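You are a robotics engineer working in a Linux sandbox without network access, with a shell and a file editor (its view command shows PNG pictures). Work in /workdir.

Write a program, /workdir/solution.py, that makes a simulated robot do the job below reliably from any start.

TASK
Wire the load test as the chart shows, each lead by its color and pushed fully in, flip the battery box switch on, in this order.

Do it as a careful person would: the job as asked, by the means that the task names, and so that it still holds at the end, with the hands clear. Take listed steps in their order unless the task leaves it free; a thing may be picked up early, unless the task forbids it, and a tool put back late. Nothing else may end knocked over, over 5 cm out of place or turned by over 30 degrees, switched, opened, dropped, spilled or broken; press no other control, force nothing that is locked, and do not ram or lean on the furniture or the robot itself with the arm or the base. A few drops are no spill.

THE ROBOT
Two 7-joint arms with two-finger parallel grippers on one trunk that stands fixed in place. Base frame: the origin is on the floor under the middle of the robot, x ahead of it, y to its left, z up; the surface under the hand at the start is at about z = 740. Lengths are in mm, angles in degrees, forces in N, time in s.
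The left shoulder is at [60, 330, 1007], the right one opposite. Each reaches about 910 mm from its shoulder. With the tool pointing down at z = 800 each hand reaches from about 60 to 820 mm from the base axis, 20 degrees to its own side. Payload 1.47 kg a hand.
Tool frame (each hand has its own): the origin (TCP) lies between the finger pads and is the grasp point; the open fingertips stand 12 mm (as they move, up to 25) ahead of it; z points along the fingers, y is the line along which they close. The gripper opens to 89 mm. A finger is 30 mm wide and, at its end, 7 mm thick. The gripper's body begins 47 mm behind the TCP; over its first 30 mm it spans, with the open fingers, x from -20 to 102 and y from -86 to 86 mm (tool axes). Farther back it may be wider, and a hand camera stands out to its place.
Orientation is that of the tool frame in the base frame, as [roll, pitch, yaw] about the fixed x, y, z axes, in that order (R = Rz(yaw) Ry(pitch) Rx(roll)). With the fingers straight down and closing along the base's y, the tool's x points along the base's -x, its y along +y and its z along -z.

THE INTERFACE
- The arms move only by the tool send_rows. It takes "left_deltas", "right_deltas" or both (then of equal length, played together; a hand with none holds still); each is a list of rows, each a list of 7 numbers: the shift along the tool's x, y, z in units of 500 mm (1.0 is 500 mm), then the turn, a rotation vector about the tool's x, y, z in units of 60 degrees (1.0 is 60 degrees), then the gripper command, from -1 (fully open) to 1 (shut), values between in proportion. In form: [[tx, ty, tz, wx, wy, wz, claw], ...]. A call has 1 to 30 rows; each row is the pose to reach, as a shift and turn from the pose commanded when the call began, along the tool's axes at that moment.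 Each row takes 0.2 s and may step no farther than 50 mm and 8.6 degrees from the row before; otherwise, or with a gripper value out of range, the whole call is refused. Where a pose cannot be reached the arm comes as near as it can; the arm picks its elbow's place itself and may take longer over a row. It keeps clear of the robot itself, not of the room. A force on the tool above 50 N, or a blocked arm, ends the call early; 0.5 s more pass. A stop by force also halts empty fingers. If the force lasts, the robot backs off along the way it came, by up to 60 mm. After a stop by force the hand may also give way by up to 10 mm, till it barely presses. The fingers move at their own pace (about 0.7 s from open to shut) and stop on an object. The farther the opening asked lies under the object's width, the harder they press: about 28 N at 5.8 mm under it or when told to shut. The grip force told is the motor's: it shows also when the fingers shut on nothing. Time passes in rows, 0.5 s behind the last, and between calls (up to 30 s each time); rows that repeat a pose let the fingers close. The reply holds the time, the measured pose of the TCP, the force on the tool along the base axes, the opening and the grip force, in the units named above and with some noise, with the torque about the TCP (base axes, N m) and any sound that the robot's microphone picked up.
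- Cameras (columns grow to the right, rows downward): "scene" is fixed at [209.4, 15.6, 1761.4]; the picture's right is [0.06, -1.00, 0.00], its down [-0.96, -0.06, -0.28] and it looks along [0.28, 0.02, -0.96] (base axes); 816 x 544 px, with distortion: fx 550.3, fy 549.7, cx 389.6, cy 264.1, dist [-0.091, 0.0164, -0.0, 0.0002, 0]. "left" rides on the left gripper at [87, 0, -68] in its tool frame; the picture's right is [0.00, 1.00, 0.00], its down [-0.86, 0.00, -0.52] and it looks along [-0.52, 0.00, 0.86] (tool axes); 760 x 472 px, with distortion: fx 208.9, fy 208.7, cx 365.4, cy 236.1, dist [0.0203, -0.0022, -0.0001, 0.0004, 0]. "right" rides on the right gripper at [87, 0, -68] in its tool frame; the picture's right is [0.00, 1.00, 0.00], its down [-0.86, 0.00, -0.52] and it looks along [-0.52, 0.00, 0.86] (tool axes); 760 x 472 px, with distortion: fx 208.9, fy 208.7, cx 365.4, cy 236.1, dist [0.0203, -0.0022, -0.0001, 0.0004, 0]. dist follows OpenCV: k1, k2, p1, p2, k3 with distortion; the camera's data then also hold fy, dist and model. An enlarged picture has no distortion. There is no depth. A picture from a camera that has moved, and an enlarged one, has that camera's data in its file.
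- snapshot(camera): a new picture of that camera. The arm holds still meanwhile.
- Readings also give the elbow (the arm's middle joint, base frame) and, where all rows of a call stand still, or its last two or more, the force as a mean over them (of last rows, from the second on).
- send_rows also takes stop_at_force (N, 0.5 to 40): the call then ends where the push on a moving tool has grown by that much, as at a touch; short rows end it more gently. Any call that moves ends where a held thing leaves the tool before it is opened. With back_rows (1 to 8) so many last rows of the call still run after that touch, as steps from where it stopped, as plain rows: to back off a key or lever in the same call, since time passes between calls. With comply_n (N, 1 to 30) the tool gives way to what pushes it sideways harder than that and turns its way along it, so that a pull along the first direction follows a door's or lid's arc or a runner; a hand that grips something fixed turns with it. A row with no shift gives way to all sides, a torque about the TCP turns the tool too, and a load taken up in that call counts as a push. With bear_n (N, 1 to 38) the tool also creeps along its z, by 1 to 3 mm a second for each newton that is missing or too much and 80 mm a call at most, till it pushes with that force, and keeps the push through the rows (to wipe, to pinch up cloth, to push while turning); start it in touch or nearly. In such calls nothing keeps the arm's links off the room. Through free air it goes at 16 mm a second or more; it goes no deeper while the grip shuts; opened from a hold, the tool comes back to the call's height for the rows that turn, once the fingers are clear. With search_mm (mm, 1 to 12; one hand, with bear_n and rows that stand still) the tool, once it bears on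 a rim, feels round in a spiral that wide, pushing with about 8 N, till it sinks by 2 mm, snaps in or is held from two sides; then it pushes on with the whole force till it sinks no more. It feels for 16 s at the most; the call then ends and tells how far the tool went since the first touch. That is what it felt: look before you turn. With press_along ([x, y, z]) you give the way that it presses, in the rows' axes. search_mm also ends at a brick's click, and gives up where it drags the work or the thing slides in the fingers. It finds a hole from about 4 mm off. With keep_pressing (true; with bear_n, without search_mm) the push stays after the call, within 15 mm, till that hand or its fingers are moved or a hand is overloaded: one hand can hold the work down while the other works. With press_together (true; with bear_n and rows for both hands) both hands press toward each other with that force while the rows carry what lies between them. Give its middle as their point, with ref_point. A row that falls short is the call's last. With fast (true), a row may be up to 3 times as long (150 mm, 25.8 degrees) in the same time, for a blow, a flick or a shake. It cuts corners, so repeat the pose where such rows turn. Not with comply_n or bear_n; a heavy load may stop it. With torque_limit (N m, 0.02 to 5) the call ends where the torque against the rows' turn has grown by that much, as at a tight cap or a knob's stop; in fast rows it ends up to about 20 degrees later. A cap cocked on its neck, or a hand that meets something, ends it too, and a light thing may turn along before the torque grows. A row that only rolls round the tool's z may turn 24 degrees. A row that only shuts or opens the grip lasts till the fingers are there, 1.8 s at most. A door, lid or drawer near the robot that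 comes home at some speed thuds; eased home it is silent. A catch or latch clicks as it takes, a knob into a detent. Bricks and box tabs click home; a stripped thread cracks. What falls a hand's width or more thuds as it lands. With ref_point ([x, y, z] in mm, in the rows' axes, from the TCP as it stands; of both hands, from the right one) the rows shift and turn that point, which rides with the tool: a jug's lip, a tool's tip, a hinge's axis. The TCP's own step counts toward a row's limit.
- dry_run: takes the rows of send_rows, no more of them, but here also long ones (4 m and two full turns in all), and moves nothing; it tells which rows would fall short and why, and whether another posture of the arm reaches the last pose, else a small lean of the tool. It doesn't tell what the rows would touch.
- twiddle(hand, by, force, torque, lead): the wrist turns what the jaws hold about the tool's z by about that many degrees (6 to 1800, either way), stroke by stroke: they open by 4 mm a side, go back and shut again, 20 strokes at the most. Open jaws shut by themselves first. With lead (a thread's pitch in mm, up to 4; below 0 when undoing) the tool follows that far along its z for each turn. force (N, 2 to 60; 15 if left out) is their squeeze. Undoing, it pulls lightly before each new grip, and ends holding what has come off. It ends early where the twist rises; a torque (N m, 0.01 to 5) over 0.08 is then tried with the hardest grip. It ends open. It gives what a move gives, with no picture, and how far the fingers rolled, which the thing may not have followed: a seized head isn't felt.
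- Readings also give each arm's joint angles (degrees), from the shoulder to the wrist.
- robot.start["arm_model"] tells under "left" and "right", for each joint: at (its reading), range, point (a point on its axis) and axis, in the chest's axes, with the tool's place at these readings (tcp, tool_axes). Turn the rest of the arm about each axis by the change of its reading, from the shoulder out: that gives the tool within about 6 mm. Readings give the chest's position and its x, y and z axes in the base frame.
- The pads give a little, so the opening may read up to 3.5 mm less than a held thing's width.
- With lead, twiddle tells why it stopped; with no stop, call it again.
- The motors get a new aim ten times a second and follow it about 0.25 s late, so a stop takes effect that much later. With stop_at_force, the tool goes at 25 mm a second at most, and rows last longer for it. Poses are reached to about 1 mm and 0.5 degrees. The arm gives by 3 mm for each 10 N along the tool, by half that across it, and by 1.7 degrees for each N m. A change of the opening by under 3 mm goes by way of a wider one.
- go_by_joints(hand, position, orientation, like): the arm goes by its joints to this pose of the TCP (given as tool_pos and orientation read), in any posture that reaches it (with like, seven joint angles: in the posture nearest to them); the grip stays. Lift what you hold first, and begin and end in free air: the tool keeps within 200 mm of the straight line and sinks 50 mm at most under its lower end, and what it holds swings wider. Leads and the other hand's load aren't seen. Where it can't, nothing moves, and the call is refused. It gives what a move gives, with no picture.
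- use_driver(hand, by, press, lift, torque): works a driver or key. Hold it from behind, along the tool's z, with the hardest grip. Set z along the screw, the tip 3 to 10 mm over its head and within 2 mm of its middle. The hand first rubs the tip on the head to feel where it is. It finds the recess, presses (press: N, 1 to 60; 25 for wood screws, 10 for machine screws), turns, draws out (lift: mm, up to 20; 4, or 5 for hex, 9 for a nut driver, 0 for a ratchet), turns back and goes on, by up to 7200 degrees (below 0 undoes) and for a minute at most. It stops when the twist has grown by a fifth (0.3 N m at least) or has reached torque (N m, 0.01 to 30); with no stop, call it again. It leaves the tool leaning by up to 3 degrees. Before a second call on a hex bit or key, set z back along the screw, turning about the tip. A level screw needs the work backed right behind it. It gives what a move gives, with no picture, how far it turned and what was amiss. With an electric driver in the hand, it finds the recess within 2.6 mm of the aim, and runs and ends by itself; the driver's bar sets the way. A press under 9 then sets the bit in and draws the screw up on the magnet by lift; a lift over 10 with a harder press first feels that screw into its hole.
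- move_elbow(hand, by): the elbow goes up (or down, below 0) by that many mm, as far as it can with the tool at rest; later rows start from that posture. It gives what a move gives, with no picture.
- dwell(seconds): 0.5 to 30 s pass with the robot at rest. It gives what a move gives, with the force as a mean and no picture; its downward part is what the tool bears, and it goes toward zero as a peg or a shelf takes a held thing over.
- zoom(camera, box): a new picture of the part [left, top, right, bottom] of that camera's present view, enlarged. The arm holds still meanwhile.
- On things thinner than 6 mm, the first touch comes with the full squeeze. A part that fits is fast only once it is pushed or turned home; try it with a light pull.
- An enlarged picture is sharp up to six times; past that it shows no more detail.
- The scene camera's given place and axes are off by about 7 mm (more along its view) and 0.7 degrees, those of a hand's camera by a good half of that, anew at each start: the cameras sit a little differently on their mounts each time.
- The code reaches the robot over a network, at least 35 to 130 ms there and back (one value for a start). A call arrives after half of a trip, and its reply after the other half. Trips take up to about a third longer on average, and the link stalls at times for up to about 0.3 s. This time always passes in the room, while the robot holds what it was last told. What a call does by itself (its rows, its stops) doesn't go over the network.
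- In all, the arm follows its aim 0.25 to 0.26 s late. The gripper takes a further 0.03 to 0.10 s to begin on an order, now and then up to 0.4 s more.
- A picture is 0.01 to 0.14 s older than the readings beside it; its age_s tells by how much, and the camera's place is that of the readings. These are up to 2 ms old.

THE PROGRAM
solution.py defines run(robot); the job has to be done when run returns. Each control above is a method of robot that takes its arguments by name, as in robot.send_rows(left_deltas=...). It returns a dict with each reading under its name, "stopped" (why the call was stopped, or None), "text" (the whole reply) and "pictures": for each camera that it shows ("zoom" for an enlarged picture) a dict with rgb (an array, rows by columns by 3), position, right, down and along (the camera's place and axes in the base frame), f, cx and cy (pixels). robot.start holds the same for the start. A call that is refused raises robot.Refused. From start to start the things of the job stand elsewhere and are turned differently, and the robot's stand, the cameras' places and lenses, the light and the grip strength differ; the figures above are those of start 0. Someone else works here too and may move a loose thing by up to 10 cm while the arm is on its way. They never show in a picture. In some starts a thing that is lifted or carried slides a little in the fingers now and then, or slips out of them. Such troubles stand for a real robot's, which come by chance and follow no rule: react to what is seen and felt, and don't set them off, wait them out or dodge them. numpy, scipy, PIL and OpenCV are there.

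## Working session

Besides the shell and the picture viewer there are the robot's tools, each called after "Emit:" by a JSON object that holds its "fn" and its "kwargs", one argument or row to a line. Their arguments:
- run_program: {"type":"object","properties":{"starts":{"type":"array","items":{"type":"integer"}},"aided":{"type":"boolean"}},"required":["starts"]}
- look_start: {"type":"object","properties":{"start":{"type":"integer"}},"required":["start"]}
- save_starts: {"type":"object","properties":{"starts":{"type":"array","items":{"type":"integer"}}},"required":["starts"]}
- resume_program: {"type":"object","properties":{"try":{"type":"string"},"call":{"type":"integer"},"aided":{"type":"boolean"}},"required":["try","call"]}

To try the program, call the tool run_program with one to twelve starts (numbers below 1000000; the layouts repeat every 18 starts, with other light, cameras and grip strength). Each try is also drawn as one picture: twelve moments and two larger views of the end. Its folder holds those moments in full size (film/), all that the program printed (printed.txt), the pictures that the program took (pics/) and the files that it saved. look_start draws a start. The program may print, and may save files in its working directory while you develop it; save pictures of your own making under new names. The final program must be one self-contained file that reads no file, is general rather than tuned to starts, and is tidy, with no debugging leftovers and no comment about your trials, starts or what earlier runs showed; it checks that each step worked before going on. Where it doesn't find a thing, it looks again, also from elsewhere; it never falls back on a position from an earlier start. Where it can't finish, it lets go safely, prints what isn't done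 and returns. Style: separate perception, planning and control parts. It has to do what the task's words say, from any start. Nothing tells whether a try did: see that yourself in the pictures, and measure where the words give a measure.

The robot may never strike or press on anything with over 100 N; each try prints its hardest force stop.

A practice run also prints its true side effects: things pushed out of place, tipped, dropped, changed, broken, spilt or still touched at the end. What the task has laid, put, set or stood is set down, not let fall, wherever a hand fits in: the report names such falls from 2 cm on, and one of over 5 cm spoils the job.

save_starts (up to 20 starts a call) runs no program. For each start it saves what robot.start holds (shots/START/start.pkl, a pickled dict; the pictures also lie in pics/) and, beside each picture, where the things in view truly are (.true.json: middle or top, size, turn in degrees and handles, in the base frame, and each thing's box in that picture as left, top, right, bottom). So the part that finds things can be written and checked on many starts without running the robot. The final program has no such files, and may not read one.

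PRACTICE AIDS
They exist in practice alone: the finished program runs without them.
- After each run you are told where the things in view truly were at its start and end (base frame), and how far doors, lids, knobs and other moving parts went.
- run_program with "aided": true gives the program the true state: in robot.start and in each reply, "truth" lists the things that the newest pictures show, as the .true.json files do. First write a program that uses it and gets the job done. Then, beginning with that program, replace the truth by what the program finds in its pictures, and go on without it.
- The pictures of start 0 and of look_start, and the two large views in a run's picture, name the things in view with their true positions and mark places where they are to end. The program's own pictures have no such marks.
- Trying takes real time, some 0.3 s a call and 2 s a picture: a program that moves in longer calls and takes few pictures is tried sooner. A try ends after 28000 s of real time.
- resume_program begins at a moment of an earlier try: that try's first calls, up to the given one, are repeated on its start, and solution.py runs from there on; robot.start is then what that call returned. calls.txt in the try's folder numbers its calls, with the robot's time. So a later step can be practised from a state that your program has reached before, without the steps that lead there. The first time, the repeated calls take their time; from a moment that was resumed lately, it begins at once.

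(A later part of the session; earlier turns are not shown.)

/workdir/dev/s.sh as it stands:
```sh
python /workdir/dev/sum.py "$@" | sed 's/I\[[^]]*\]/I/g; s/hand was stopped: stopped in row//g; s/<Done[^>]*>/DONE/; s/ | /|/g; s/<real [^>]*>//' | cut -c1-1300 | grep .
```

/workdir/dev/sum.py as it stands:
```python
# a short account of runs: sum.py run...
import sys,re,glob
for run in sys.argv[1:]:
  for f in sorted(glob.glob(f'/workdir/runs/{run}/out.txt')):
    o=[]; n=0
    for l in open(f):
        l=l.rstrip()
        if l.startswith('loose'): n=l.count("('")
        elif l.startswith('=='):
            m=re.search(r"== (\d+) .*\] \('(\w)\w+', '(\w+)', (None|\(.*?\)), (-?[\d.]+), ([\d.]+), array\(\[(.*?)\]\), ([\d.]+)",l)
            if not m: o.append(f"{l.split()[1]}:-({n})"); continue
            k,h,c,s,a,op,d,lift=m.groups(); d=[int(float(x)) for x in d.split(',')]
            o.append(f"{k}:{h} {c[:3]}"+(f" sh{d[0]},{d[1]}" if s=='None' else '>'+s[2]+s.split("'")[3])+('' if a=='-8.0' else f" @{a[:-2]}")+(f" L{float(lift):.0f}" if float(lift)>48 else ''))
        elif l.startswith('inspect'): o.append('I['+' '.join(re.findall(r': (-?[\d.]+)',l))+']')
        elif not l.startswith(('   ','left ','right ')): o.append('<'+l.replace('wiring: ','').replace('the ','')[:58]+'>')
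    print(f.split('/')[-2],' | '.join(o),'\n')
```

Emit:
{"fn": "run_program", "kwargs": {
  "starts": [736611,303135,876837,424735,939840,816287,874612,770962,627061,36000,551081,917171],
  "aided": false
}}

```text
start 736611: the program ran to its end; ended at 964 s after 554 calls; force stops 0; side effects: none; picture: runs/021_start736611/film.png
truly, at the start (base frame, mm): black banana lead middle [328.0, 10.0, 742.0]; black rig plug middle [429.0, 61.0, 745.0], turned 104.0 degrees; black rig plug middle [442.0, 11.0, 745.0], turned 104.0 degrees; red banana lead middle [342.0, -86.0, 742.0]; red rig plug middle [444.0, -33.0, 745.0], turned 104.0 degrees; red rig plug middle [456.0, -84.0, 745.0], turned 104.0 degrees; yellow banana lead middle [382.0, 202.0, 742.0]; yellow rig plug middle [495.0, 217.0, 745.0], turned 84.0 degrees; yellow rig plug middle [490.0, 166.0, 745.0], turned 84.0 degrees; orange banana lead middle [323.0, -234.0, 742.0]; orange rig plug middle [429.0, -275.0, 745.0], turned 56.0 degrees; orange rig plug middle [400.0, -318.0, 745.0], turned 56.0 degrees; blue banana lead middle [374.0, -159.0, 742.0]; blue rig plug middle [486.0, -137.0, 745.0], turned 88.0 degrees; blue rig plug middle [484.0, -189.0, 745.0], turned 88.0 degrees; battery box switch middle [570.0, 139.0, 827.0], turned to -12.0 degrees (shut -12.0, open 12.0)
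truly, at the end (base frame, mm): black banana lead middle [449.0, 4.0, 761.0]; black rig plug middle [536.0, 115.0, 782.0], turned 96.0 degrees; black rig plug middle [552.0, -97.0, 782.0], turned 90.0 degrees; red banana lead middle [447.0, 88.0, 765.0]; red rig plug middle [534.0, 18.0, 782.0], turned 100.0 degrees; red rig plug middle [532.0, 155.0, 782.0], turned 96.0 degrees; yellow banana lead middle [452.0, -92.0, 763.0]; yellow rig plug middle [552.0, -137.0, 782.0], turned 89.0 degrees; yellow rig plug middle [539.0, -22.0, 782.0], turned 99.0 degrees; orange banana lead middle [447.0, -252.0, 763.0]; orange rig plug middle [551.0, -177.0, 782.0], turned 90.0 degrees; orange rig plug middle [550.0, -298.0, 782.0], turned 90.0 degrees; blue banana lead middle [444.0, -271.0, 762.0]; blue rig plug middle [551.0, -217.0, 782.0], turned 90.0 degrees; blue rig plug middle [550.0, -338.0, 782.0], turned 90.0 degrees; battery box switch middle [570.0, 138.0, 827.0], turned to 12.0 degrees (shut -12.0, open 12.0)
truly, parts that move: battery box switch turns from -12 (shut) to 12 (open) degrees: -12 at the start, -12 to 12 on the way, 12 at the end

start 303135: the program ran to its end; ended at 935 s after 547 calls; force stops 0; side effects: none; picture: runs/021_start303135/film.png
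truly, at the start (base frame, mm): black banana lead middle [328.0, 10.0, 742.0]; black rig plug middle [429.0, 61.0, 745.0], turned 104.0 degrees; black rig plug middle [442.0, 11.0, 745.0], turned 104.0 degrees; red banana lead middle [342.0, -86.0, 742.0]; red rig plug middle [444.0, -33.0, 745.0], turned 104.0 degrees; red rig plug middle [456.0, -84.0, 745.0], turned 104.0 degrees; yellow banana lead middle [382.0, 202.0, 742.0]; yellow rig plug middle [495.0, 217.0, 745.0], turned 84.0 degrees; yellow rig plug middle [490.0, 166.0, 745.0], turned 84.0 degrees; orange banana lead middle [323.0, -234.0, 742.0]; orange rig plug middle [429.0, -275.0, 745.0], turned 56.0 degrees; orange rig plug middle [400.0, -318.0, 745.0], turned 56.0 degrees; blue banana lead middle [374.0, -159.0, 742.0]; blue rig plug middle [486.0, -137.0, 745.0], turned 88.0 degrees; blue rig plug middle [484.0, -189.0, 745.0], turned 88.0 degrees; battery box switch middle [570.0, 139.0, 827.0], turned to -12.0 degrees (shut -12.0, open 12.0)
truly, at the end (base frame, mm): black banana lead middle [449.0, 4.0, 762.0]; black rig plug middle [536.0, 116.0, 782.0], turned 95.0 degrees; black rig plug middle [551.0, -98.0, 782.0], turned 90.0 degrees; red banana lead middle [439.0, 93.0, 764.0]; red rig plug middle [517.0, 19.0, 782.0], turned 97.0 degrees; red rig plug middle [533.0, 156.0, 782.0], turned 96.0 degrees; yellow banana lead middle [443.0, -95.0, 763.0]; yellow rig plug middle [551.0, -138.0, 782.0], turned 90.0 degrees; yellow rig plug middle [522.0, -21.0, 782.0], turned 97.0 degrees; orange banana lead middle [444.0, -239.0, 762.0]; orange rig plug middle [551.0, -178.0, 782.0], turned 90.0 degrees; orange rig plug middle [550.0, -298.0, 782.0], turned 90.0 degrees; blue banana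 lead middle [444.0, -280.0, 763.0]; blue rig plug middle [551.0, -218.0, 782.0], turned 90.0 degrees; blue rig plug middle [550.0, -338.0, 782.0], turned 90.0 degrees; battery box switch middle [570.0, 139.0, 827.0], turned to 12.0 degrees (shut -12.0, open 12.0)
truly, parts that move: battery box switch turns from -12 (shut) to 12 (open) degrees: -12 at the start, -12 to 12 on the way, 12 at the end

start 876837: the program ran to its end; ended at 1015 s after 598 calls; force stops 0; side effects: none; picture: runs/021_start876837/film.png
truly, at the start (base frame, mm): black banana lead middle [300.0, 117.0, 742.0]; black rig plug middle [411.0, 141.0, 745.0], turned 89.0 degrees; black rig plug middle [410.0, 89.0, 745.0], turned 89.0 degrees; red banana lead middle [332.0, -26.0, 746.0]; red rig plug middle [436.0, 15.0, 745.0], turned 100.0 degrees; red rig plug middle [445.0, -35.0, 745.0], turned 99.0 degrees; yellow banana lead middle [299.0, 200.0, 742.0]; yellow rig plug middle [381.0, 279.0, 745.0], turned 121.0 degrees; yellow rig plug middle [408.0, 234.0, 745.0], turned 121.0 degrees; orange banana lead middle [266.0, -132.0, 742.0]; orange rig plug middle [375.0, -165.0, 745.0], turned 60.0 degrees; orange rig plug middle [349.0, -210.0, 745.0], turned 60.0 degrees; blue banana lead middle [260.0, -38.0, 742.0]; blue rig plug middle [373.0, -54.0, 745.0], turned 69.0 degrees; blue rig plug middle [354.0, -102.0, 745.0], turned 69.0 degrees; battery box switch middle [508.0, 234.0, 827.0], turned to -12.0 degrees (shut -12.0, open 12.0)
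truly, at the end (base frame, mm): black banana lead middle [393.0, 95.0, 761.0]; black rig plug middle [477.0, 206.0, 782.0], turned 102.0 degrees; black rig plug middle [502.0, 3.0, 782.0], turned 90.0 degrees; red banana lead middle [371.0, 175.0, 765.0]; red rig plug middle [469.0, 246.0, 782.0], turned 102.0 degrees; red rig plug middle [485.0, 125.0, 782.0], turned 90.0 degrees; yellow banana lead middle [400.0, 17.0, 764.0]; yellow rig plug middle [501.0, -37.0, 782.0], turned 89.0 degrees; yellow rig plug middle [486.0, 85.0, 782.0], turned 90.0 degrees; orange banana lead middle [378.0, -126.0, 762.0]; orange rig plug middle [501.0, -77.0, 782.0], turned 90.0 degrees; orange rig plug middle [466.0, -196.0, 782.0], turned 90.0 degrees; blue banana lead middle [378.0, -163.0, 763.0]; blue rig plug middle [501.0, -117.0, 782.0], turned 90.0 degrees; blue rig plug middle [466.0, -236.0, 782.0], turned 90.0 degrees; battery box switch middle [508.0, 233.0, 827.0], turned to 12.0 degrees (shut -12.0, open 12.0)
truly, parts that move: battery box switch turns from -12 (shut) to 12 (open) degrees: -12 at the start, -12 to 12 on the way, 12 at the end

start 424735: the program ran to its end; ended at 814 s after 491 calls; force stops 0; side effects: none; picture: runs/021_start424735/film.png
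truly, at the start (base frame, mm): black banana lead middle [299.0, 212.0, 742.0]; black rig plug middle [410.0, 185.0, 745.0], turned 63.0 degrees; black rig plug middle [386.0, 139.0, 745.0], turned 63.0 degrees; red banana lead middle [325.0, 93.0, 742.0]; red rig plug middle [438.0, 78.0, 745.0], turned 69.0 degrees; red rig plug middle [419.0, 29.0, 745.0], turned 69.0 degrees; yellow banana lead middle [276.0, 304.0, 742.0]; yellow rig plug middle [390.0, 313.0, 745.0], turned 81.0 degrees; yellow rig plug middle [382.0, 262.0, 745.0], turned 81.0 degrees; orange banana lead middle [316.0, -200.0, 742.0]; orange rig plug middle [422.0, -158.0, 745.0], turned 98.0 degrees; orange rig plug middle [430.0, -209.0, 745.0], turned 98.0 degrees; blue banana lead middle [291.0, -102.0, 742.0]; blue rig plug middle [385.0, -36.0, 745.0], turned 112.0 degrees; blue rig plug middle [404.0, -84.0, 745.0], turned 112.0 degrees; battery box switch middle [499.0, 280.0, 827.0], turned to -12.0 degrees (shut -12.0, open 12.0)
truly, at the end (base frame, mm): black banana lead middle [377.0, 144.0, 760.0]; black rig plug middle [466.0, 254.0, 782.0], turned 98.0 degrees; black rig plug middle [479.0, 49.0, 782.0], turned 94.0 degrees; red banana lead middle [376.0, 219.0, 764.0]; red rig plug middle [461.0, 294.0, 782.0], turned 98.0 degrees; red rig plug middle [501.0, 170.0, 782.0], turned 89.0 degrees; yellow banana lead middle [399.0, 69.0, 768.0]; yellow rig plug middle [482.0, 9.0, 782.0], turned 94.0 degrees; yellow rig plug middle [501.0, 130.0, 782.0], turned 89.0 degrees; orange banana lead middle [381.0, -91.0, 763.0]; orange rig plug middle [484.0, -31.0, 782.0], turned 94.0 degrees; orange rig plug middle [492.0, -147.0, 782.0], turned 81.0 degrees; blue banana lead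 middle [383.0, -109.0, 762.0]; blue rig plug middle [487.0, -71.0, 782.0], turned 94.0 degrees; blue rig plug middle [485.0, -186.0, 782.0], turned 80.0 degrees; battery box switch middle [499.0, 279.0, 827.0], turned to 12.0 degrees (shut -12.0, open 12.0)
truly, parts that move: battery box switch turns from -12 (shut) to 12 (open) degrees: -12 at the start, -12 to 12 on the way, 12 at the end

start 939840: the program ran to its end; ended at 1013 s after 581 calls; force stops 0; side effects: none; picture: runs/021_start939840/film.png
truly, at the start (base frame, mm): black banana lead middle [360.0, 134.0, 742.0]; black rig plug middle [473.0, 126.0, 745.0], turned 78.0 degrees; black rig plug middle [460.0, 81.0, 745.0], turned 75.0 degrees; red banana lead middle [347.0, 8.0, 742.0]; red rig plug middle [460.0, 26.0, 745.0], turned 86.0 degrees; red rig plug middle [456.0, -26.0, 745.0], turned 86.0 degrees; yellow banana lead middle [358.0, 181.0, 744.0]; yellow rig plug middle [441.0, 257.0, 745.0], turned 122.0 degrees; yellow rig plug middle [467.0, 215.0, 745.0], turned 119.0 degrees; orange banana lead middle [343.0, -252.0, 742.0]; orange rig plug middle [446.0, -203.0, 745.0], turned 102.0 degrees; orange rig plug middle [457.0, -254.0, 745.0], turned 102.0 degrees; blue banana lead middle [329.0, -114.0, 742.0]; blue rig plug middle [442.0, -105.0, 745.0], turned 81.0 degrees; blue rig plug middle [435.0, -157.0, 745.0], turned 81.0 degrees; battery box switch middle [549.0, 228.0, 827.0], turned to -12.0 degrees (shut -12.0, open 12.0)
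truly, at the end (base frame, mm): black banana lead middle [437.0, 105.0, 761.0]; black rig plug middle [511.0, 209.0, 782.0], turned 89.0 degrees; black rig plug middle [552.0, 3.0, 782.0], turned 89.0 degrees; red banana lead middle [436.0, 151.0, 766.0]; red rig plug middle [513.0, 248.0, 782.0], turned 89.0 degrees; red rig plug middle [552.0, 118.0, 782.0], turned 90.0 degrees; yellow banana lead middle [458.0, 18.0, 768.0]; yellow rig plug middle [552.0, 78.0, 782.0], turned -90.0 degrees; yellow rig plug middle [551.0, -38.0, 782.0], turned -91.0 degrees; orange banana lead middle [440.0, -139.0, 763.0]; orange rig plug middle [550.0, -78.0, 782.0], turned 89.0 degrees; orange rig plug middle [541.0, -204.0, 782.0], turned 96.0 degrees; blue banana lead middle [441.0, -180.0, 762.0]; blue rig plug middle [549.0, -118.0, 782.0], turned 89.0 degrees; blue rig plug middle [545.0, -243.0, 782.0], turned 96.0 degrees; battery box switch middle [549.0, 227.0, 827.0], turned to 12.0 degrees (shut -12.0, open 12.0)
truly, parts that move: battery box switch turns from -12 (shut) to 12 (open) degrees: -12 at the start, -12 to 12 on the way, 12 at the end

start 816287: the program ran to its end; ended at 989 s after 570 calls; force stops 0; side effects: none; picture: runs/021_start816287/film.png
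truly, at the start (base frame, mm): black banana lead middle [329.0, 194.0, 743.0]; black rig plug middle [428.0, 234.0, 746.0], turned 93.0 degrees; black rig plug middle [447.0, 192.0, 745.0], turned 101.0 degrees; red banana lead middle [400.0, 82.0, 742.0]; red rig plug middle [496.0, 124.0, 745.0], turned 115.0 degrees; red rig plug middle [518.0, 76.0, 745.0], turned 115.0 degrees; yellow banana lead middle [343.0, 257.0, 743.0]; yellow rig plug middle [428.0, 335.0, 745.0], turned 122.0 degrees; yellow rig plug middle [450.0, 289.0, 745.0], turned 121.0 degrees; orange banana lead middle [337.0, -128.0, 742.0]; orange rig plug middle [439.0, -78.0, 745.0], turned 103.0 degrees; orange rig plug middle [451.0, -129.0, 745.0], turned 103.0 degrees; blue banana lead middle [316.0, 34.0, 742.0]; blue rig plug middle [430.0, 26.0, 745.0], turned 73.0 degrees; blue rig plug middle [414.0, -23.0, 745.0], turned 73.0 degrees; battery box switch middle [571.0, 323.0, 827.0], turned to -12.0 degrees (shut -12.0, open 12.0)
truly, at the end (base frame, mm): black banana lead middle [447.0, 199.0, 761.0]; black rig plug middle [535.0, 302.0, 782.0], turned 91.0 degrees; black rig plug middle [552.0, 102.0, 782.0], turned 90.0 degrees; red banana lead middle [469.0, 314.0, 770.0]; red rig plug middle [551.0, 219.0, 782.0], turned 90.0 degrees; red rig plug middle [535.0, 342.0, 782.0], turned 91.0 degrees; yellow banana lead middle [445.0, 118.0, 762.0]; yellow rig plug middle [551.0, 179.0, 782.0], turned 90.0 degrees; yellow rig plug middle [552.0, 62.0, 782.0], turned 90.0 degrees; orange banana lead middle [439.0, -33.0, 762.0]; orange rig plug middle [552.0, 22.0, 782.0], turned 90.0 degrees; orange rig plug middle [537.0, -99.0, 782.0], turned 90.0 degrees; blue banana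 lead middle [438.0, -74.0, 763.0]; blue rig plug middle [552.0, -18.0, 782.0], turned 90.0 degrees; blue rig plug middle [537.0, -139.0, 782.0], turned 89.0 degrees; battery box switch middle [571.0, 322.0, 827.0], turned to 12.0 degrees (shut -12.0, open 12.0)
truly, parts that move: battery box switch turns from -12 (shut) to 12 (open) degrees: -12 at the start, -12 to 12 on the way, 12 at the end

start 874612: the program ran to its end; ended at 1748 s after 1076 calls; force stops 0; side effects: none; picture: runs/021_start874612/film.png
truly, at the start (base frame, mm): black banana lead middle [394.0, 187.0, 743.0]; black rig plug middle [489.0, 260.0, 745.0], turned 117.0 degrees; black rig plug middle [499.0, 209.0, 745.0], turned 120.0 degrees; red banana lead middle [370.0, 119.0, 745.0]; red rig plug middle [482.0, 146.0, 745.0], turned 91.0 degrees; red rig plug middle [481.0, 94.0, 745.0], turned 89.0 degrees; yellow banana lead middle [411.0, 362.0, 742.0]; yellow rig plug middle [525.0, 368.0, 745.0], turned 80.0 degrees; yellow rig plug middle [515.0, 316.0, 745.0], turned 80.0 degrees; orange banana lead middle [426.0, -89.0, 742.0]; orange rig plug middle [540.0, -83.0, 745.0], turned 80.0 degrees; orange rig plug middle [531.0, -134.0, 745.0], turned 80.0 degrees; blue banana lead middle [337.0, 59.0, 742.0]; blue rig plug middle [451.0, 60.0, 745.0], turned 77.0 degrees; blue rig plug middle [440.0, 10.0, 745.0], turned 77.0 degrees; battery box switch middle [603.0, 331.0, 827.0], turned to -12.0 degrees (shut -12.0, open 12.0)
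truly, at the end (base frame, mm): black banana lead middle [490.0, 199.0, 762.0]; black rig plug middle [569.0, 307.0, 782.0], turned 95.0 degrees; black rig plug middle [602.0, 102.0, 782.0], turned 90.0 degrees; red banana lead middle [490.0, 285.0, 767.0]; red rig plug middle [587.0, 215.0, 782.0], turned 93.0 degrees; red rig plug middle [565.0, 347.0, 782.0], turned 96.0 degrees; yellow banana lead middle [501.0, 110.0, 762.0]; yellow rig plug middle [602.0, 62.0, 782.0], turned 90.0 degrees; yellow rig plug middle [589.0, 175.0, 782.0], turned 93.0 degrees; orange banana lead middle [492.0, -31.0, 762.0]; orange rig plug middle [602.0, 22.0, 782.0], turned 90.0 degrees; orange rig plug middle [596.0, -94.0, 782.0], turned 88.0 degrees; blue banana lead middle [491.0, -73.0, 763.0]; blue rig plug middle [602.0, -18.0, 782.0], turned 90.0 degrees; blue rig plug middle [594.0, -134.0, 782.0], turned 88.0 degrees; battery box switch middle [603.0, 330.0, 827.0], turned to 12.0 degrees (shut -12.0, open 12.0)
truly, parts that move: battery box switch turns from -12 (shut) to 12 (open) degrees: -12 at the start, -12 to 12 on the way, 12 at the end

start 770962: the program ran to its end; ended at 830 s after 497 calls; force stops 0; side effects: none; picture: runs/021_start770962/film.png
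truly, at the start (base frame, mm): black banana lead middle [369.0, 96.0, 742.0]; black rig plug middle [483.0, 97.0, 745.0], turned 77.0 degrees; black rig plug middle [471.0, 46.0, 745.0], turned 77.0 degrees; red banana lead middle [402.0, -45.0, 742.0]; red rig plug middle [507.0, -1.0, 745.0], turned 100.0 degrees; red rig plug middle [516.0, -52.0, 745.0], turned 100.0 degrees; yellow banana lead middle [385.0, 207.0, 742.0]; yellow rig plug middle [499.0, 209.0, 745.0], turned 78.0 degrees; yellow rig plug middle [488.0, 158.0, 745.0], turned 78.0 degrees; orange banana lead middle [376.0, -302.0, 742.0]; orange rig plug middle [481.0, -258.0, 745.0], turned 100.0 degrees; orange rig plug middle [490.0, -309.0, 745.0], turned 100.0 degrees; blue banana lead middle [426.0, -189.0, 742.0]; blue rig plug middle [510.0, -112.0, 745.0], turned 120.0 degrees; blue rig plug middle [535.0, -157.0, 745.0], turned 120.0 degrees; battery box switch middle [623.0, 177.0, 827.0], turned to -12.0 degrees (shut -12.0, open 12.0)
truly, at the end (base frame, mm): black banana lead middle [499.0, 52.0, 760.0]; black rig plug middle [587.0, 157.0, 782.0], turned 91.0 degrees; black rig plug middle [602.0, -48.0, 782.0], turned 90.0 degrees; red banana lead middle [505.0, 139.0, 767.0]; red rig plug middle [600.0, 71.0, 782.0], turned 91.0 degrees; red rig plug middle [587.0, 197.0, 782.0], turned 91.0 degrees; yellow banana lead middle [508.0, -34.0, 764.0]; yellow rig plug middle [602.0, -88.0, 782.0], turned 90.0 degrees; yellow rig plug middle [601.0, 31.0, 782.0], turned 92.0 degrees; orange banana lead middle [495.0, -195.0, 763.0]; orange rig plug middle [602.0, -128.0, 782.0], turned 90.0 degrees; orange rig plug middle [600.0, -253.0, 782.0], turned 88.0 degrees; blue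 banana lead middle [496.0, -214.0, 763.0]; blue rig plug middle [602.0, -168.0, 782.0], turned 90.0 degrees; blue rig plug middle [598.0, -293.0, 782.0], turned 87.0 degrees; battery box switch middle [623.0, 177.0, 827.0], turned to 12.0 degrees (shut -12.0, open 12.0)
truly, parts that move: battery box switch turns from -12 (shut) to 12 (open) degrees: -12 at the start, -12 to 12 on the way, 12 at the end

start 627061: the program ran to its end; ended at 933 s after 556 calls; force stops 0; side effects: none; picture: runs/021_start627061/film.png
truly, at the start (base frame, mm): black banana lead middle [402.0, 243.0, 742.0]; black rig plug middle [515.0, 256.0, 745.0], turned 83.0 degrees; black rig plug middle [508.0, 204.0, 745.0], turned 83.0 degrees; red banana lead middle [377.0, 98.0, 742.0]; red rig plug middle [485.0, 137.0, 745.0], turned 97.0 degrees; red rig plug middle [491.0, 85.0, 745.0], turned 97.0 degrees; yellow banana lead middle [341.0, 347.0, 742.0]; yellow rig plug middle [455.0, 335.0, 745.0], turned 71.0 degrees; yellow rig plug middle [437.0, 286.0, 745.0], turned 71.0 degrees; orange banana lead middle [417.0, -87.0, 742.0]; orange rig plug middle [528.0, -62.0, 745.0], turned 90.0 degrees; orange rig plug middle [528.0, -114.0, 745.0], turned 90.0 degrees; blue banana lead middle [433.0, 28.0, 742.0]; blue rig plug middle [548.0, 29.0, 745.0], turned 77.0 degrees; blue rig plug middle [536.0, -22.0, 745.0], turned 77.0 degrees; battery box switch middle [633.0, 336.0, 827.0], turned to -12.0 degrees (shut -12.0, open 12.0)
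truly, at the end (base frame, mm): black banana lead middle [501.0, 215.0, 761.0]; black rig plug middle [596.0, 316.0, 782.0], turned 89.0 degrees; black rig plug middle [597.0, 107.0, 782.0], turned 87.0 degrees; red banana lead middle [500.0, 306.0, 763.0]; red rig plug middle [577.0, 227.0, 782.0], turned 88.0 degrees; red rig plug middle [597.0, 356.0, 782.0], turned 89.0 degrees; yellow banana lead middle [493.0, 120.0, 763.0]; yellow rig plug middle [595.0, 67.0, 782.0], turned 87.0 degrees; yellow rig plug middle [576.0, 187.0, 782.0], turned 88.0 degrees; orange banana lead middle [491.0, -38.0, 762.0]; orange rig plug middle [592.0, 27.0, 782.0], turned 87.0 degrees; orange rig plug middle [601.0, -98.0, 782.0], turned 90.0 degrees; blue banana lead middle [490.0, -78.0, 763.0]; blue rig plug middle [590.0, -12.0, 782.0], turned 86.0 degrees; blue rig plug middle [602.0, -138.0, 782.0], turned 90.0 degrees; battery box switch middle [633.0, 335.0, 827.0], turned to 12.0 degrees (shut -12.0, open 12.0)
truly, parts that move: battery box switch turns from -12 (shut) to 12 (open) degrees: -12 at the start, -12 to 12 on the way, 12 at the end

start 36000: the program ran to its end; ended at 928 s after 532 calls; force stops 0; side effects: none; picture: runs/021_start36000/film.png
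truly, at the start (base frame, mm): black banana lead middle [393.0, 176.0, 742.0]; black rig plug middle [507.0, 169.0, 745.0], turned 73.0 degrees; black rig plug middle [492.0, 119.0, 745.0], turned 73.0 degrees; red banana lead middle [407.0, 72.0, 742.0]; red rig plug middle [519.0, 46.0, 745.0], turned 64.0 degrees; red rig plug middle [495.0, 0.0, 745.0], turned 64.0 degrees; yellow banana lead middle [430.0, 274.0, 742.0]; yellow rig plug middle [541.0, 300.0, 745.0], turned 90.0 degrees; yellow rig plug middle [541.0, 248.0, 745.0], turned 90.0 degrees; orange banana lead middle [444.0, -211.0, 742.0]; orange rig plug middle [552.0, -174.0, 745.0], turned 96.0 degrees; orange rig plug middle [557.0, -226.0, 745.0], turned 96.0 degrees; blue banana lead middle [378.0, -35.0, 742.0]; blue rig plug middle [490.0, -56.0, 745.0], turned 66.0 degrees; blue rig plug middle [469.0, -104.0, 745.0], turned 66.0 degrees; battery box switch middle [624.0, 231.0, 827.0], turned to -12.0 degrees (shut -12.0, open 12.0)
truly, at the end (base frame, mm): black banana lead middle [500.0, 107.0, 761.0]; black rig plug middle [586.0, 212.0, 782.0], turned 87.0 degrees; black rig plug middle [602.0, 2.0, 782.0], turned 90.0 degrees; red banana lead middle [490.0, 181.0, 762.0]; red rig plug middle [589.0, 252.0, 782.0], turned 87.0 degrees; red rig plug middle [602.0, 119.0, 782.0], turned 90.0 degrees; yellow banana lead middle [509.0, 14.0, 764.0]; yellow rig plug middle [602.0, -38.0, 782.0], turned 90.0 degrees; yellow rig plug middle [602.0, 79.0, 782.0], turned 90.0 degrees; orange banana lead middle [498.0, -153.0, 763.0]; orange rig plug middle [602.0, -78.0, 782.0], turned 90.0 degrees; orange rig plug middle [601.0, -198.0, 782.0], turned 90.0 degrees; blue banana lead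 middle [495.0, -171.0, 762.0]; blue rig plug middle [602.0, -118.0, 782.0], turned 90.0 degrees; blue rig plug middle [601.0, -238.0, 782.0], turned 90.0 degrees; battery box switch middle [624.0, 230.0, 827.0], turned to 12.0 degrees (shut -12.0, open 12.0)
truly, parts that move: battery box switch turns from -12 (shut) to 12 (open) degrees: -12 at the start, -12 to 12 on the way, 12 at the end

start 551081: the program ran to its end; ended at 908 s after 524 calls; force stops 0; side effects: none; picture: runs/021_start551081/film.png
truly, at the start (base frame, mm): black banana lead middle [463.0, 212.0, 743.0]; black rig plug middle [572.0, 202.0, 745.0], turned 73.0 degrees; black rig plug middle [565.0, 156.0, 745.0], turned 70.0 degrees; red banana lead middle [418.0, 59.0, 742.0]; red rig plug middle [532.0, 72.0, 745.0], turned 84.0 degrees; red rig plug middle [526.0, 21.0, 745.0], turned 84.0 degrees; yellow banana lead middle [444.0, 279.0, 742.0]; yellow rig plug middle [555.0, 308.0, 745.0], turned 92.0 degrees; yellow rig plug middle [555.0, 263.0, 745.0], turned 96.0 degrees; orange banana lead middle [335.0, -102.0, 740.0]; orange rig plug middle [434.0, -127.0, 745.0], turned 62.0 degrees; orange rig plug middle [441.0, -158.0, 745.0], turned 66.0 degrees; blue banana lead middle [435.0, -64.0, 742.0]; blue rig plug middle [548.0, -44.0, 745.0], turned 87.0 degrees; blue rig plug middle [544.0, -95.0, 745.0], turned 87.0 degrees; battery box switch middle [662.0, 287.0, 827.0], turned to -12.0 degrees (shut -12.0, open 12.0)
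truly, at the end (base frame, mm): black banana lead middle [545.0, 148.0, 761.0]; black rig plug middle [630.0, 260.0, 782.0], turned 100.0 degrees; black rig plug middle [652.0, 52.0, 782.0], turned 90.0 degrees; red banana lead middle [527.0, 222.0, 762.0]; red rig plug middle [623.0, 300.0, 782.0], turned 100.0 degrees; red rig plug middle [642.0, 168.0, 782.0], turned 91.0 degrees; yellow banana lead middle [555.0, 59.0, 764.0]; yellow rig plug middle [652.0, 12.0, 782.0], turned 90.0 degrees; yellow rig plug middle [642.0, 128.0, 782.0], turned 91.0 degrees; orange banana lead middle [544.0, -87.0, 763.0]; orange rig plug middle [652.0, -28.0, 782.0], turned 90.0 degrees; orange rig plug middle [649.0, -147.0, 782.0], turned 89.0 degrees; blue banana lead middle [543.0, -123.0, 762.0]; blue rig plug middle [652.0, -68.0, 782.0], turned 90.0 degrees; blue rig plug middle [648.0, -186.0, 782.0], turned 89.0 degrees; battery box switch middle [663.0, 286.0, 827.0], turned to 12.0 degrees (shut -12.0, open 12.0)
truly, parts that move: battery box switch turns from -12 (shut) to 12 (open) degrees: -12 at the start, -12 to 12 on the way, 12 at the end

start 917171: the program ran to its end; ended at 979 s after 573 calls; force stops 0; side effects: none; picture: runs/021_start917171/film.png
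truly, at the start (base frame, mm): black banana lead middle [484.0, 166.0, 742.0]; black rig plug middle [596.0, 146.0, 745.0], turned 66.0 degrees; black rig plug middle [575.0, 98.0, 745.0], turned 66.0 degrees; red banana lead middle [468.0, 15.0, 742.0]; red rig plug middle [581.0, 32.0, 745.0], turned 85.0 degrees; red rig plug middle [577.0, -20.0, 745.0], turned 85.0 degrees; yellow banana lead middle [448.0, 332.0, 742.0]; yellow rig plug middle [554.0, 289.0, 745.0], turned 55.0 degrees; yellow rig plug middle [524.0, 247.0, 745.0], turned 55.0 degrees; orange banana lead middle [378.0, -133.0, 744.0]; orange rig plug middle [486.0, -174.0, 745.0], turned 64.0 degrees; orange rig plug middle [453.0, -218.0, 745.0], turned 53.0 degrees; blue banana lead middle [408.0, -102.0, 742.0]; blue rig plug middle [514.0, -60.0, 745.0], turned 96.0 degrees; blue rig plug middle [522.0, -112.0, 745.0], turned 99.0 degrees; battery box switch middle [686.0, 231.0, 827.0], turned to -12.0 degrees (shut -12.0, open 12.0)
truly, at the end (base frame, mm): black banana lead middle [553.0, 106.0, 761.0]; black rig plug middle [650.0, 210.0, 782.0], turned 90.0 degrees; black rig plug middle [646.0, 1.0, 782.0], turned 92.0 degrees; red banana lead middle [544.0, 181.0, 762.0]; red rig plug middle [650.0, 250.0, 782.0], turned 90.0 degrees; red rig plug middle [649.0, 119.0, 782.0], turned 92.0 degrees; yellow banana lead middle [557.0, 12.0, 765.0]; yellow rig plug middle [647.0, -39.0, 782.0], turned 91.0 degrees; yellow rig plug middle [651.0, 80.0, 782.0], turned 92.0 degrees; orange banana lead middle [543.0, -139.0, 762.0]; orange rig plug middle [648.0, -79.0, 782.0], turned 92.0 degrees; orange rig plug middle [652.0, -198.0, 782.0], turned 90.0 degrees; blue banana lead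 middle [544.0, -181.0, 762.0]; blue rig plug middle [649.0, -119.0, 782.0], turned 92.0 degrees; blue rig plug middle [652.0, -238.0, 782.0], turned 90.0 degrees; battery box switch middle [686.0, 229.0, 827.0], turned to 12.0 degrees (shut -12.0, open 12.0)
truly, parts that move: battery box switch turns from -12 (shut) to 12 (open) degrees: -12 at the start, -12 to 12 on the way, 12 at the end
```

```bash
cd /workdir && ls && ls runs | tail -20 && sh dev/s.sh '021*' | cut -c1-900
```

```text
dev
pics
runs
shots
solution.py
src
start0
tmp
020_start124
020_start125
020_start127
020_start128
020_start129
020_start134
020_start135
020_start146
021_start303135
021_start36000
021_start424735
021_start551081
021_start627061
021_start736611
021_start770962
021_start816287
021_start874612
021_start876837
021_start917171
021_start939840
021_start303135 0:r red sh-129,-24|1:r red sh-76,-8|2:l bla>b-|3:r bla>cIN-|4:r blu sh-108,16|5:r ora>cOUT+|6:r blu sh50,-128|7:r ora>l+|8:r blu>l-|9:r blu>cOUT-|10:l yel sh-67,8|11:r red>aIN|12:r red>b+|13:l yel>aOUT|14:l yel>cIN+ L52|I|DONE| 
021_start36000 0:l red sh-95,40|1:l bla>b-|2:r bla>cIN-|3:l yel sh-130,0|4:l yel sh-17,16|5:l red>b+|6:r red>aIN|7:r blu sh-60,24|8:r ora>cOUT+|9:r ora>l+|10:r blu>l-|11:l blu>cOUT-|12:l yel>aOUT|13:l yel>cIN+|I|DONE| 
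021_start424735 0:l red sh-142,56|1:l red sh-141,56|2:l bla>b-|3:l bla>cIN-|4:l yel>aOUT|5:l yel>cIN+ L48|6:l red>b+|7:r red>aIN|8:r ora sh-114,-24|9:r blu>l-|10:l blu>cOUT-|11:r ora>cOUT+|12:r ora>l+|I|DONE| 
021_start551081 0:l red sh-48,8|1:l bla>b-|2:l bla>cIN-|3:l yel sh-126,-8|4:l yel sh-11,32|5:l red>b+|6:l red>aIN|7:l yel>aOUT|8:l yel>cIN+|9:r blu>cOUT-|10:r blu>l-|11:r ora sh-6,32 @-43|12:r ora>l+|13:l ora>cOUT+|I|DONE| 
021_start627061 0:l red sh-106,-24|1:l bla>b-|2:l bla>cIN-|3:l red sh-35,-120|4:l yel>aOUT|5:l yel>cIN+|6:l red>aIN|7:l red>b+|8:r blu sh-128,56|9:r blu sh-28,24|10:r ora>l+|11:l ora>cOUT+|12:r blu>l-|<right  2 (right hand): for>|I|13:r blu>l-|14:l blu>cOUT-|I|DONE| 
021_start736611 0:r red sh-129,-24|1:r red sh-70,-8|2:l bla>b-|3:r bla>cIN-|4:r blu sh-108,16|5:r ora>cOUT+|6:r blu sh52,-128|7:r ora>l+|8:r blu>l-|9:r blu>cOUT-|10:l yel sh-58,16|11:r red>aIN|12:r red>b+|13:l yel>aOUT|14:l yel>cIN+ L48|I|DONE| 
021_start770962 0:r red sh-114,-24|1:r red sh-90,0|2:l bla>b-|3:r bla>cIN-|4:l yel>aOUT|5:l yel>cIN+ L48|6:l red>aIN|7:r red>b+|8:r ora sh-73,-24|9:r blu>l-|10:r blu>cOUT-|11:r ora>cOUT+|12:r ora>l+|I|DONE| 
021_start816287 0:l bla sh-31,52|1:r blu sh-53,0|2:r blu sh-79,8|3:r ora>cOUT+|4:r ora>l+|5:r blu>l-|6:l blu>cOUT-|7:l red sh-159,-24|8:l red sh-48,-24|9:l yel>cIN+|10:l yel>aOUT|11:l bla>b-|12:l bla sh-47,32 @-23|13:l bla>cIN-|14:l red>aIN|15:l red>b+|I|DONE| 
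021_start874612 0:l bla sh2,-89|1:r blu sh-37,8|2:r ora>cOUT+|3:r ora>l+|4:l bla sh-97,-48|5:l red sh-97,-48|6:l red sh-73,24 @-43|7:l bla sh-112,8|8:l yel>aOUT|9:l yel>cIN+ L48|10:l bla>b-|11:l bla>cIN-|12:l red sh-80,24 @-59|<something lies under a finger>|I|13:l red sh-69,24 @-51|<something lies under a finger>|I|14:l red sh-73,32 @-59|<something lies under a finger>|I|15:l red sh-81,32 @-51|<something lies under a finger>|I|16:l red sh-72,24 @-59|<something lies under a finger>|I|17:l red sh-73,24 @-59|<something lies under a finger>|I|18:l red sh-73,24 @-67|<something lies under a finger>|I|19:l red sh-82,32 @-67|<something lies under a finger>|I|20:l red sh-74,24 @-59|<something lies under a finger>|I|21:l red sh-94,24 @-75|<something lies under a finger>|I|22:l red sh-85,24 @-59|<something lies under a finger>|I|23:l red sh-85,24 @-59|<something lies under a finger>|I|24:l red sh-
021_start876837 0:l red sh-79,-16|1:l red sh-32,0|2:l red sh-40,-8|3:l red sh-39,-8|4:l bla>b-|5:r bla>cIN-|6:r blu sh-68,-104|7:r ora>l+|8:r ora>cOUT+|9:l yel>aOUT|10:l yel>cIN+ L48|11:l red sh-63,-16 @-23|12:l red>b+|13:r red sh-38,136 @-107|14:r blu>cOUT-|15:r red>aIN|16:r blu>l-|I|DONE| 
021_start917171 0:l red sh-105,8|1:l bla>b-|2:r bla>cIN-|3:l yel sh-32,24|4:l red>b+|5:r red>aIN|6:l yel>aOUT|7:l yel>cIN+ L48|8:r blu sh-6,24|9:r blu sh-78,24|10:r ora>cOUT+|11:r ora>l+|12:r blu>l-|13:l blu>cOUT-|<plug didn't snap in>|I|14:r blu>cOUT- @-9|I|DONE| 
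021_start939840 0:r ora sh-103,-24|1:r blu>cOUT-|2:r blu>l-|3:r ora>cOUT+|4:r ora>l+|5:l bla sh-113,136 @-43|6:l yel sh-116,-72 @4|7:l red>b+|8:r red>aIN|9:l bla>b-|10:l bla>cIN-|11:l yel sh-45,78 @-67|12:l yel sh-68,-8 @13|<left  5 (left hand): force>|I|13:l yel sh-64,-8 @-43|14:l yel>aOUT L56|15:l yel>cIN+ L56|I|DONE| 
```

```bash
cd /workdir && wc -l src/*.py && cat dev/build.sh && cat dev/s.sh && cat dev/mm.py
```

```text
  117 src/00_head.py
   71 src/10_view.py
  193 src/11_boxes.py
  286 src/12_leads.py
   60 src/20_arm.py
  440 src/21_plan.py
  136 src/30_hand.py
  127 src/31_eyes.py
  202 src/32_work.py
  115 src/39_run.py
 1747 total
# sh dev/build.sh dev|final
cd /workdir
if [ "$1" = final ]; then cat src/*.py | grep -v '#DEV' > solution.py; else cat src/*.py dev/wrap.py > solution.py; fi
python -c "exec(compile(open('solution.py').read(),'solution.py','exec'))" && wc -l solution.py
python /workdir/dev/sum.py "$@" | sed 's/I\[[^]]*\]/I/g; s/hand was stopped: stopped in row//g; s/<Done[^>]*>/DONE/; s/ | /|/g; s/<real [^>]*>//' | cut -c1-1300 | grep .
# montage of maps: mm.py run:k,k run:k ...
exec(open('/workdir/dev/lib.py').read())
F=[(a.split(':')[0],int(k)) for a in sys.argv[1:] for k in a.split(':')[1].split(',')]
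mont([cv2.imread(sorted(glob.glob(f'/workdir/runs/*start{r}/map{k:02d}.png'))[-1])[...,::-1].copy() for r,k in F],'/workdir/tmp/m.png',3,594,280)
```

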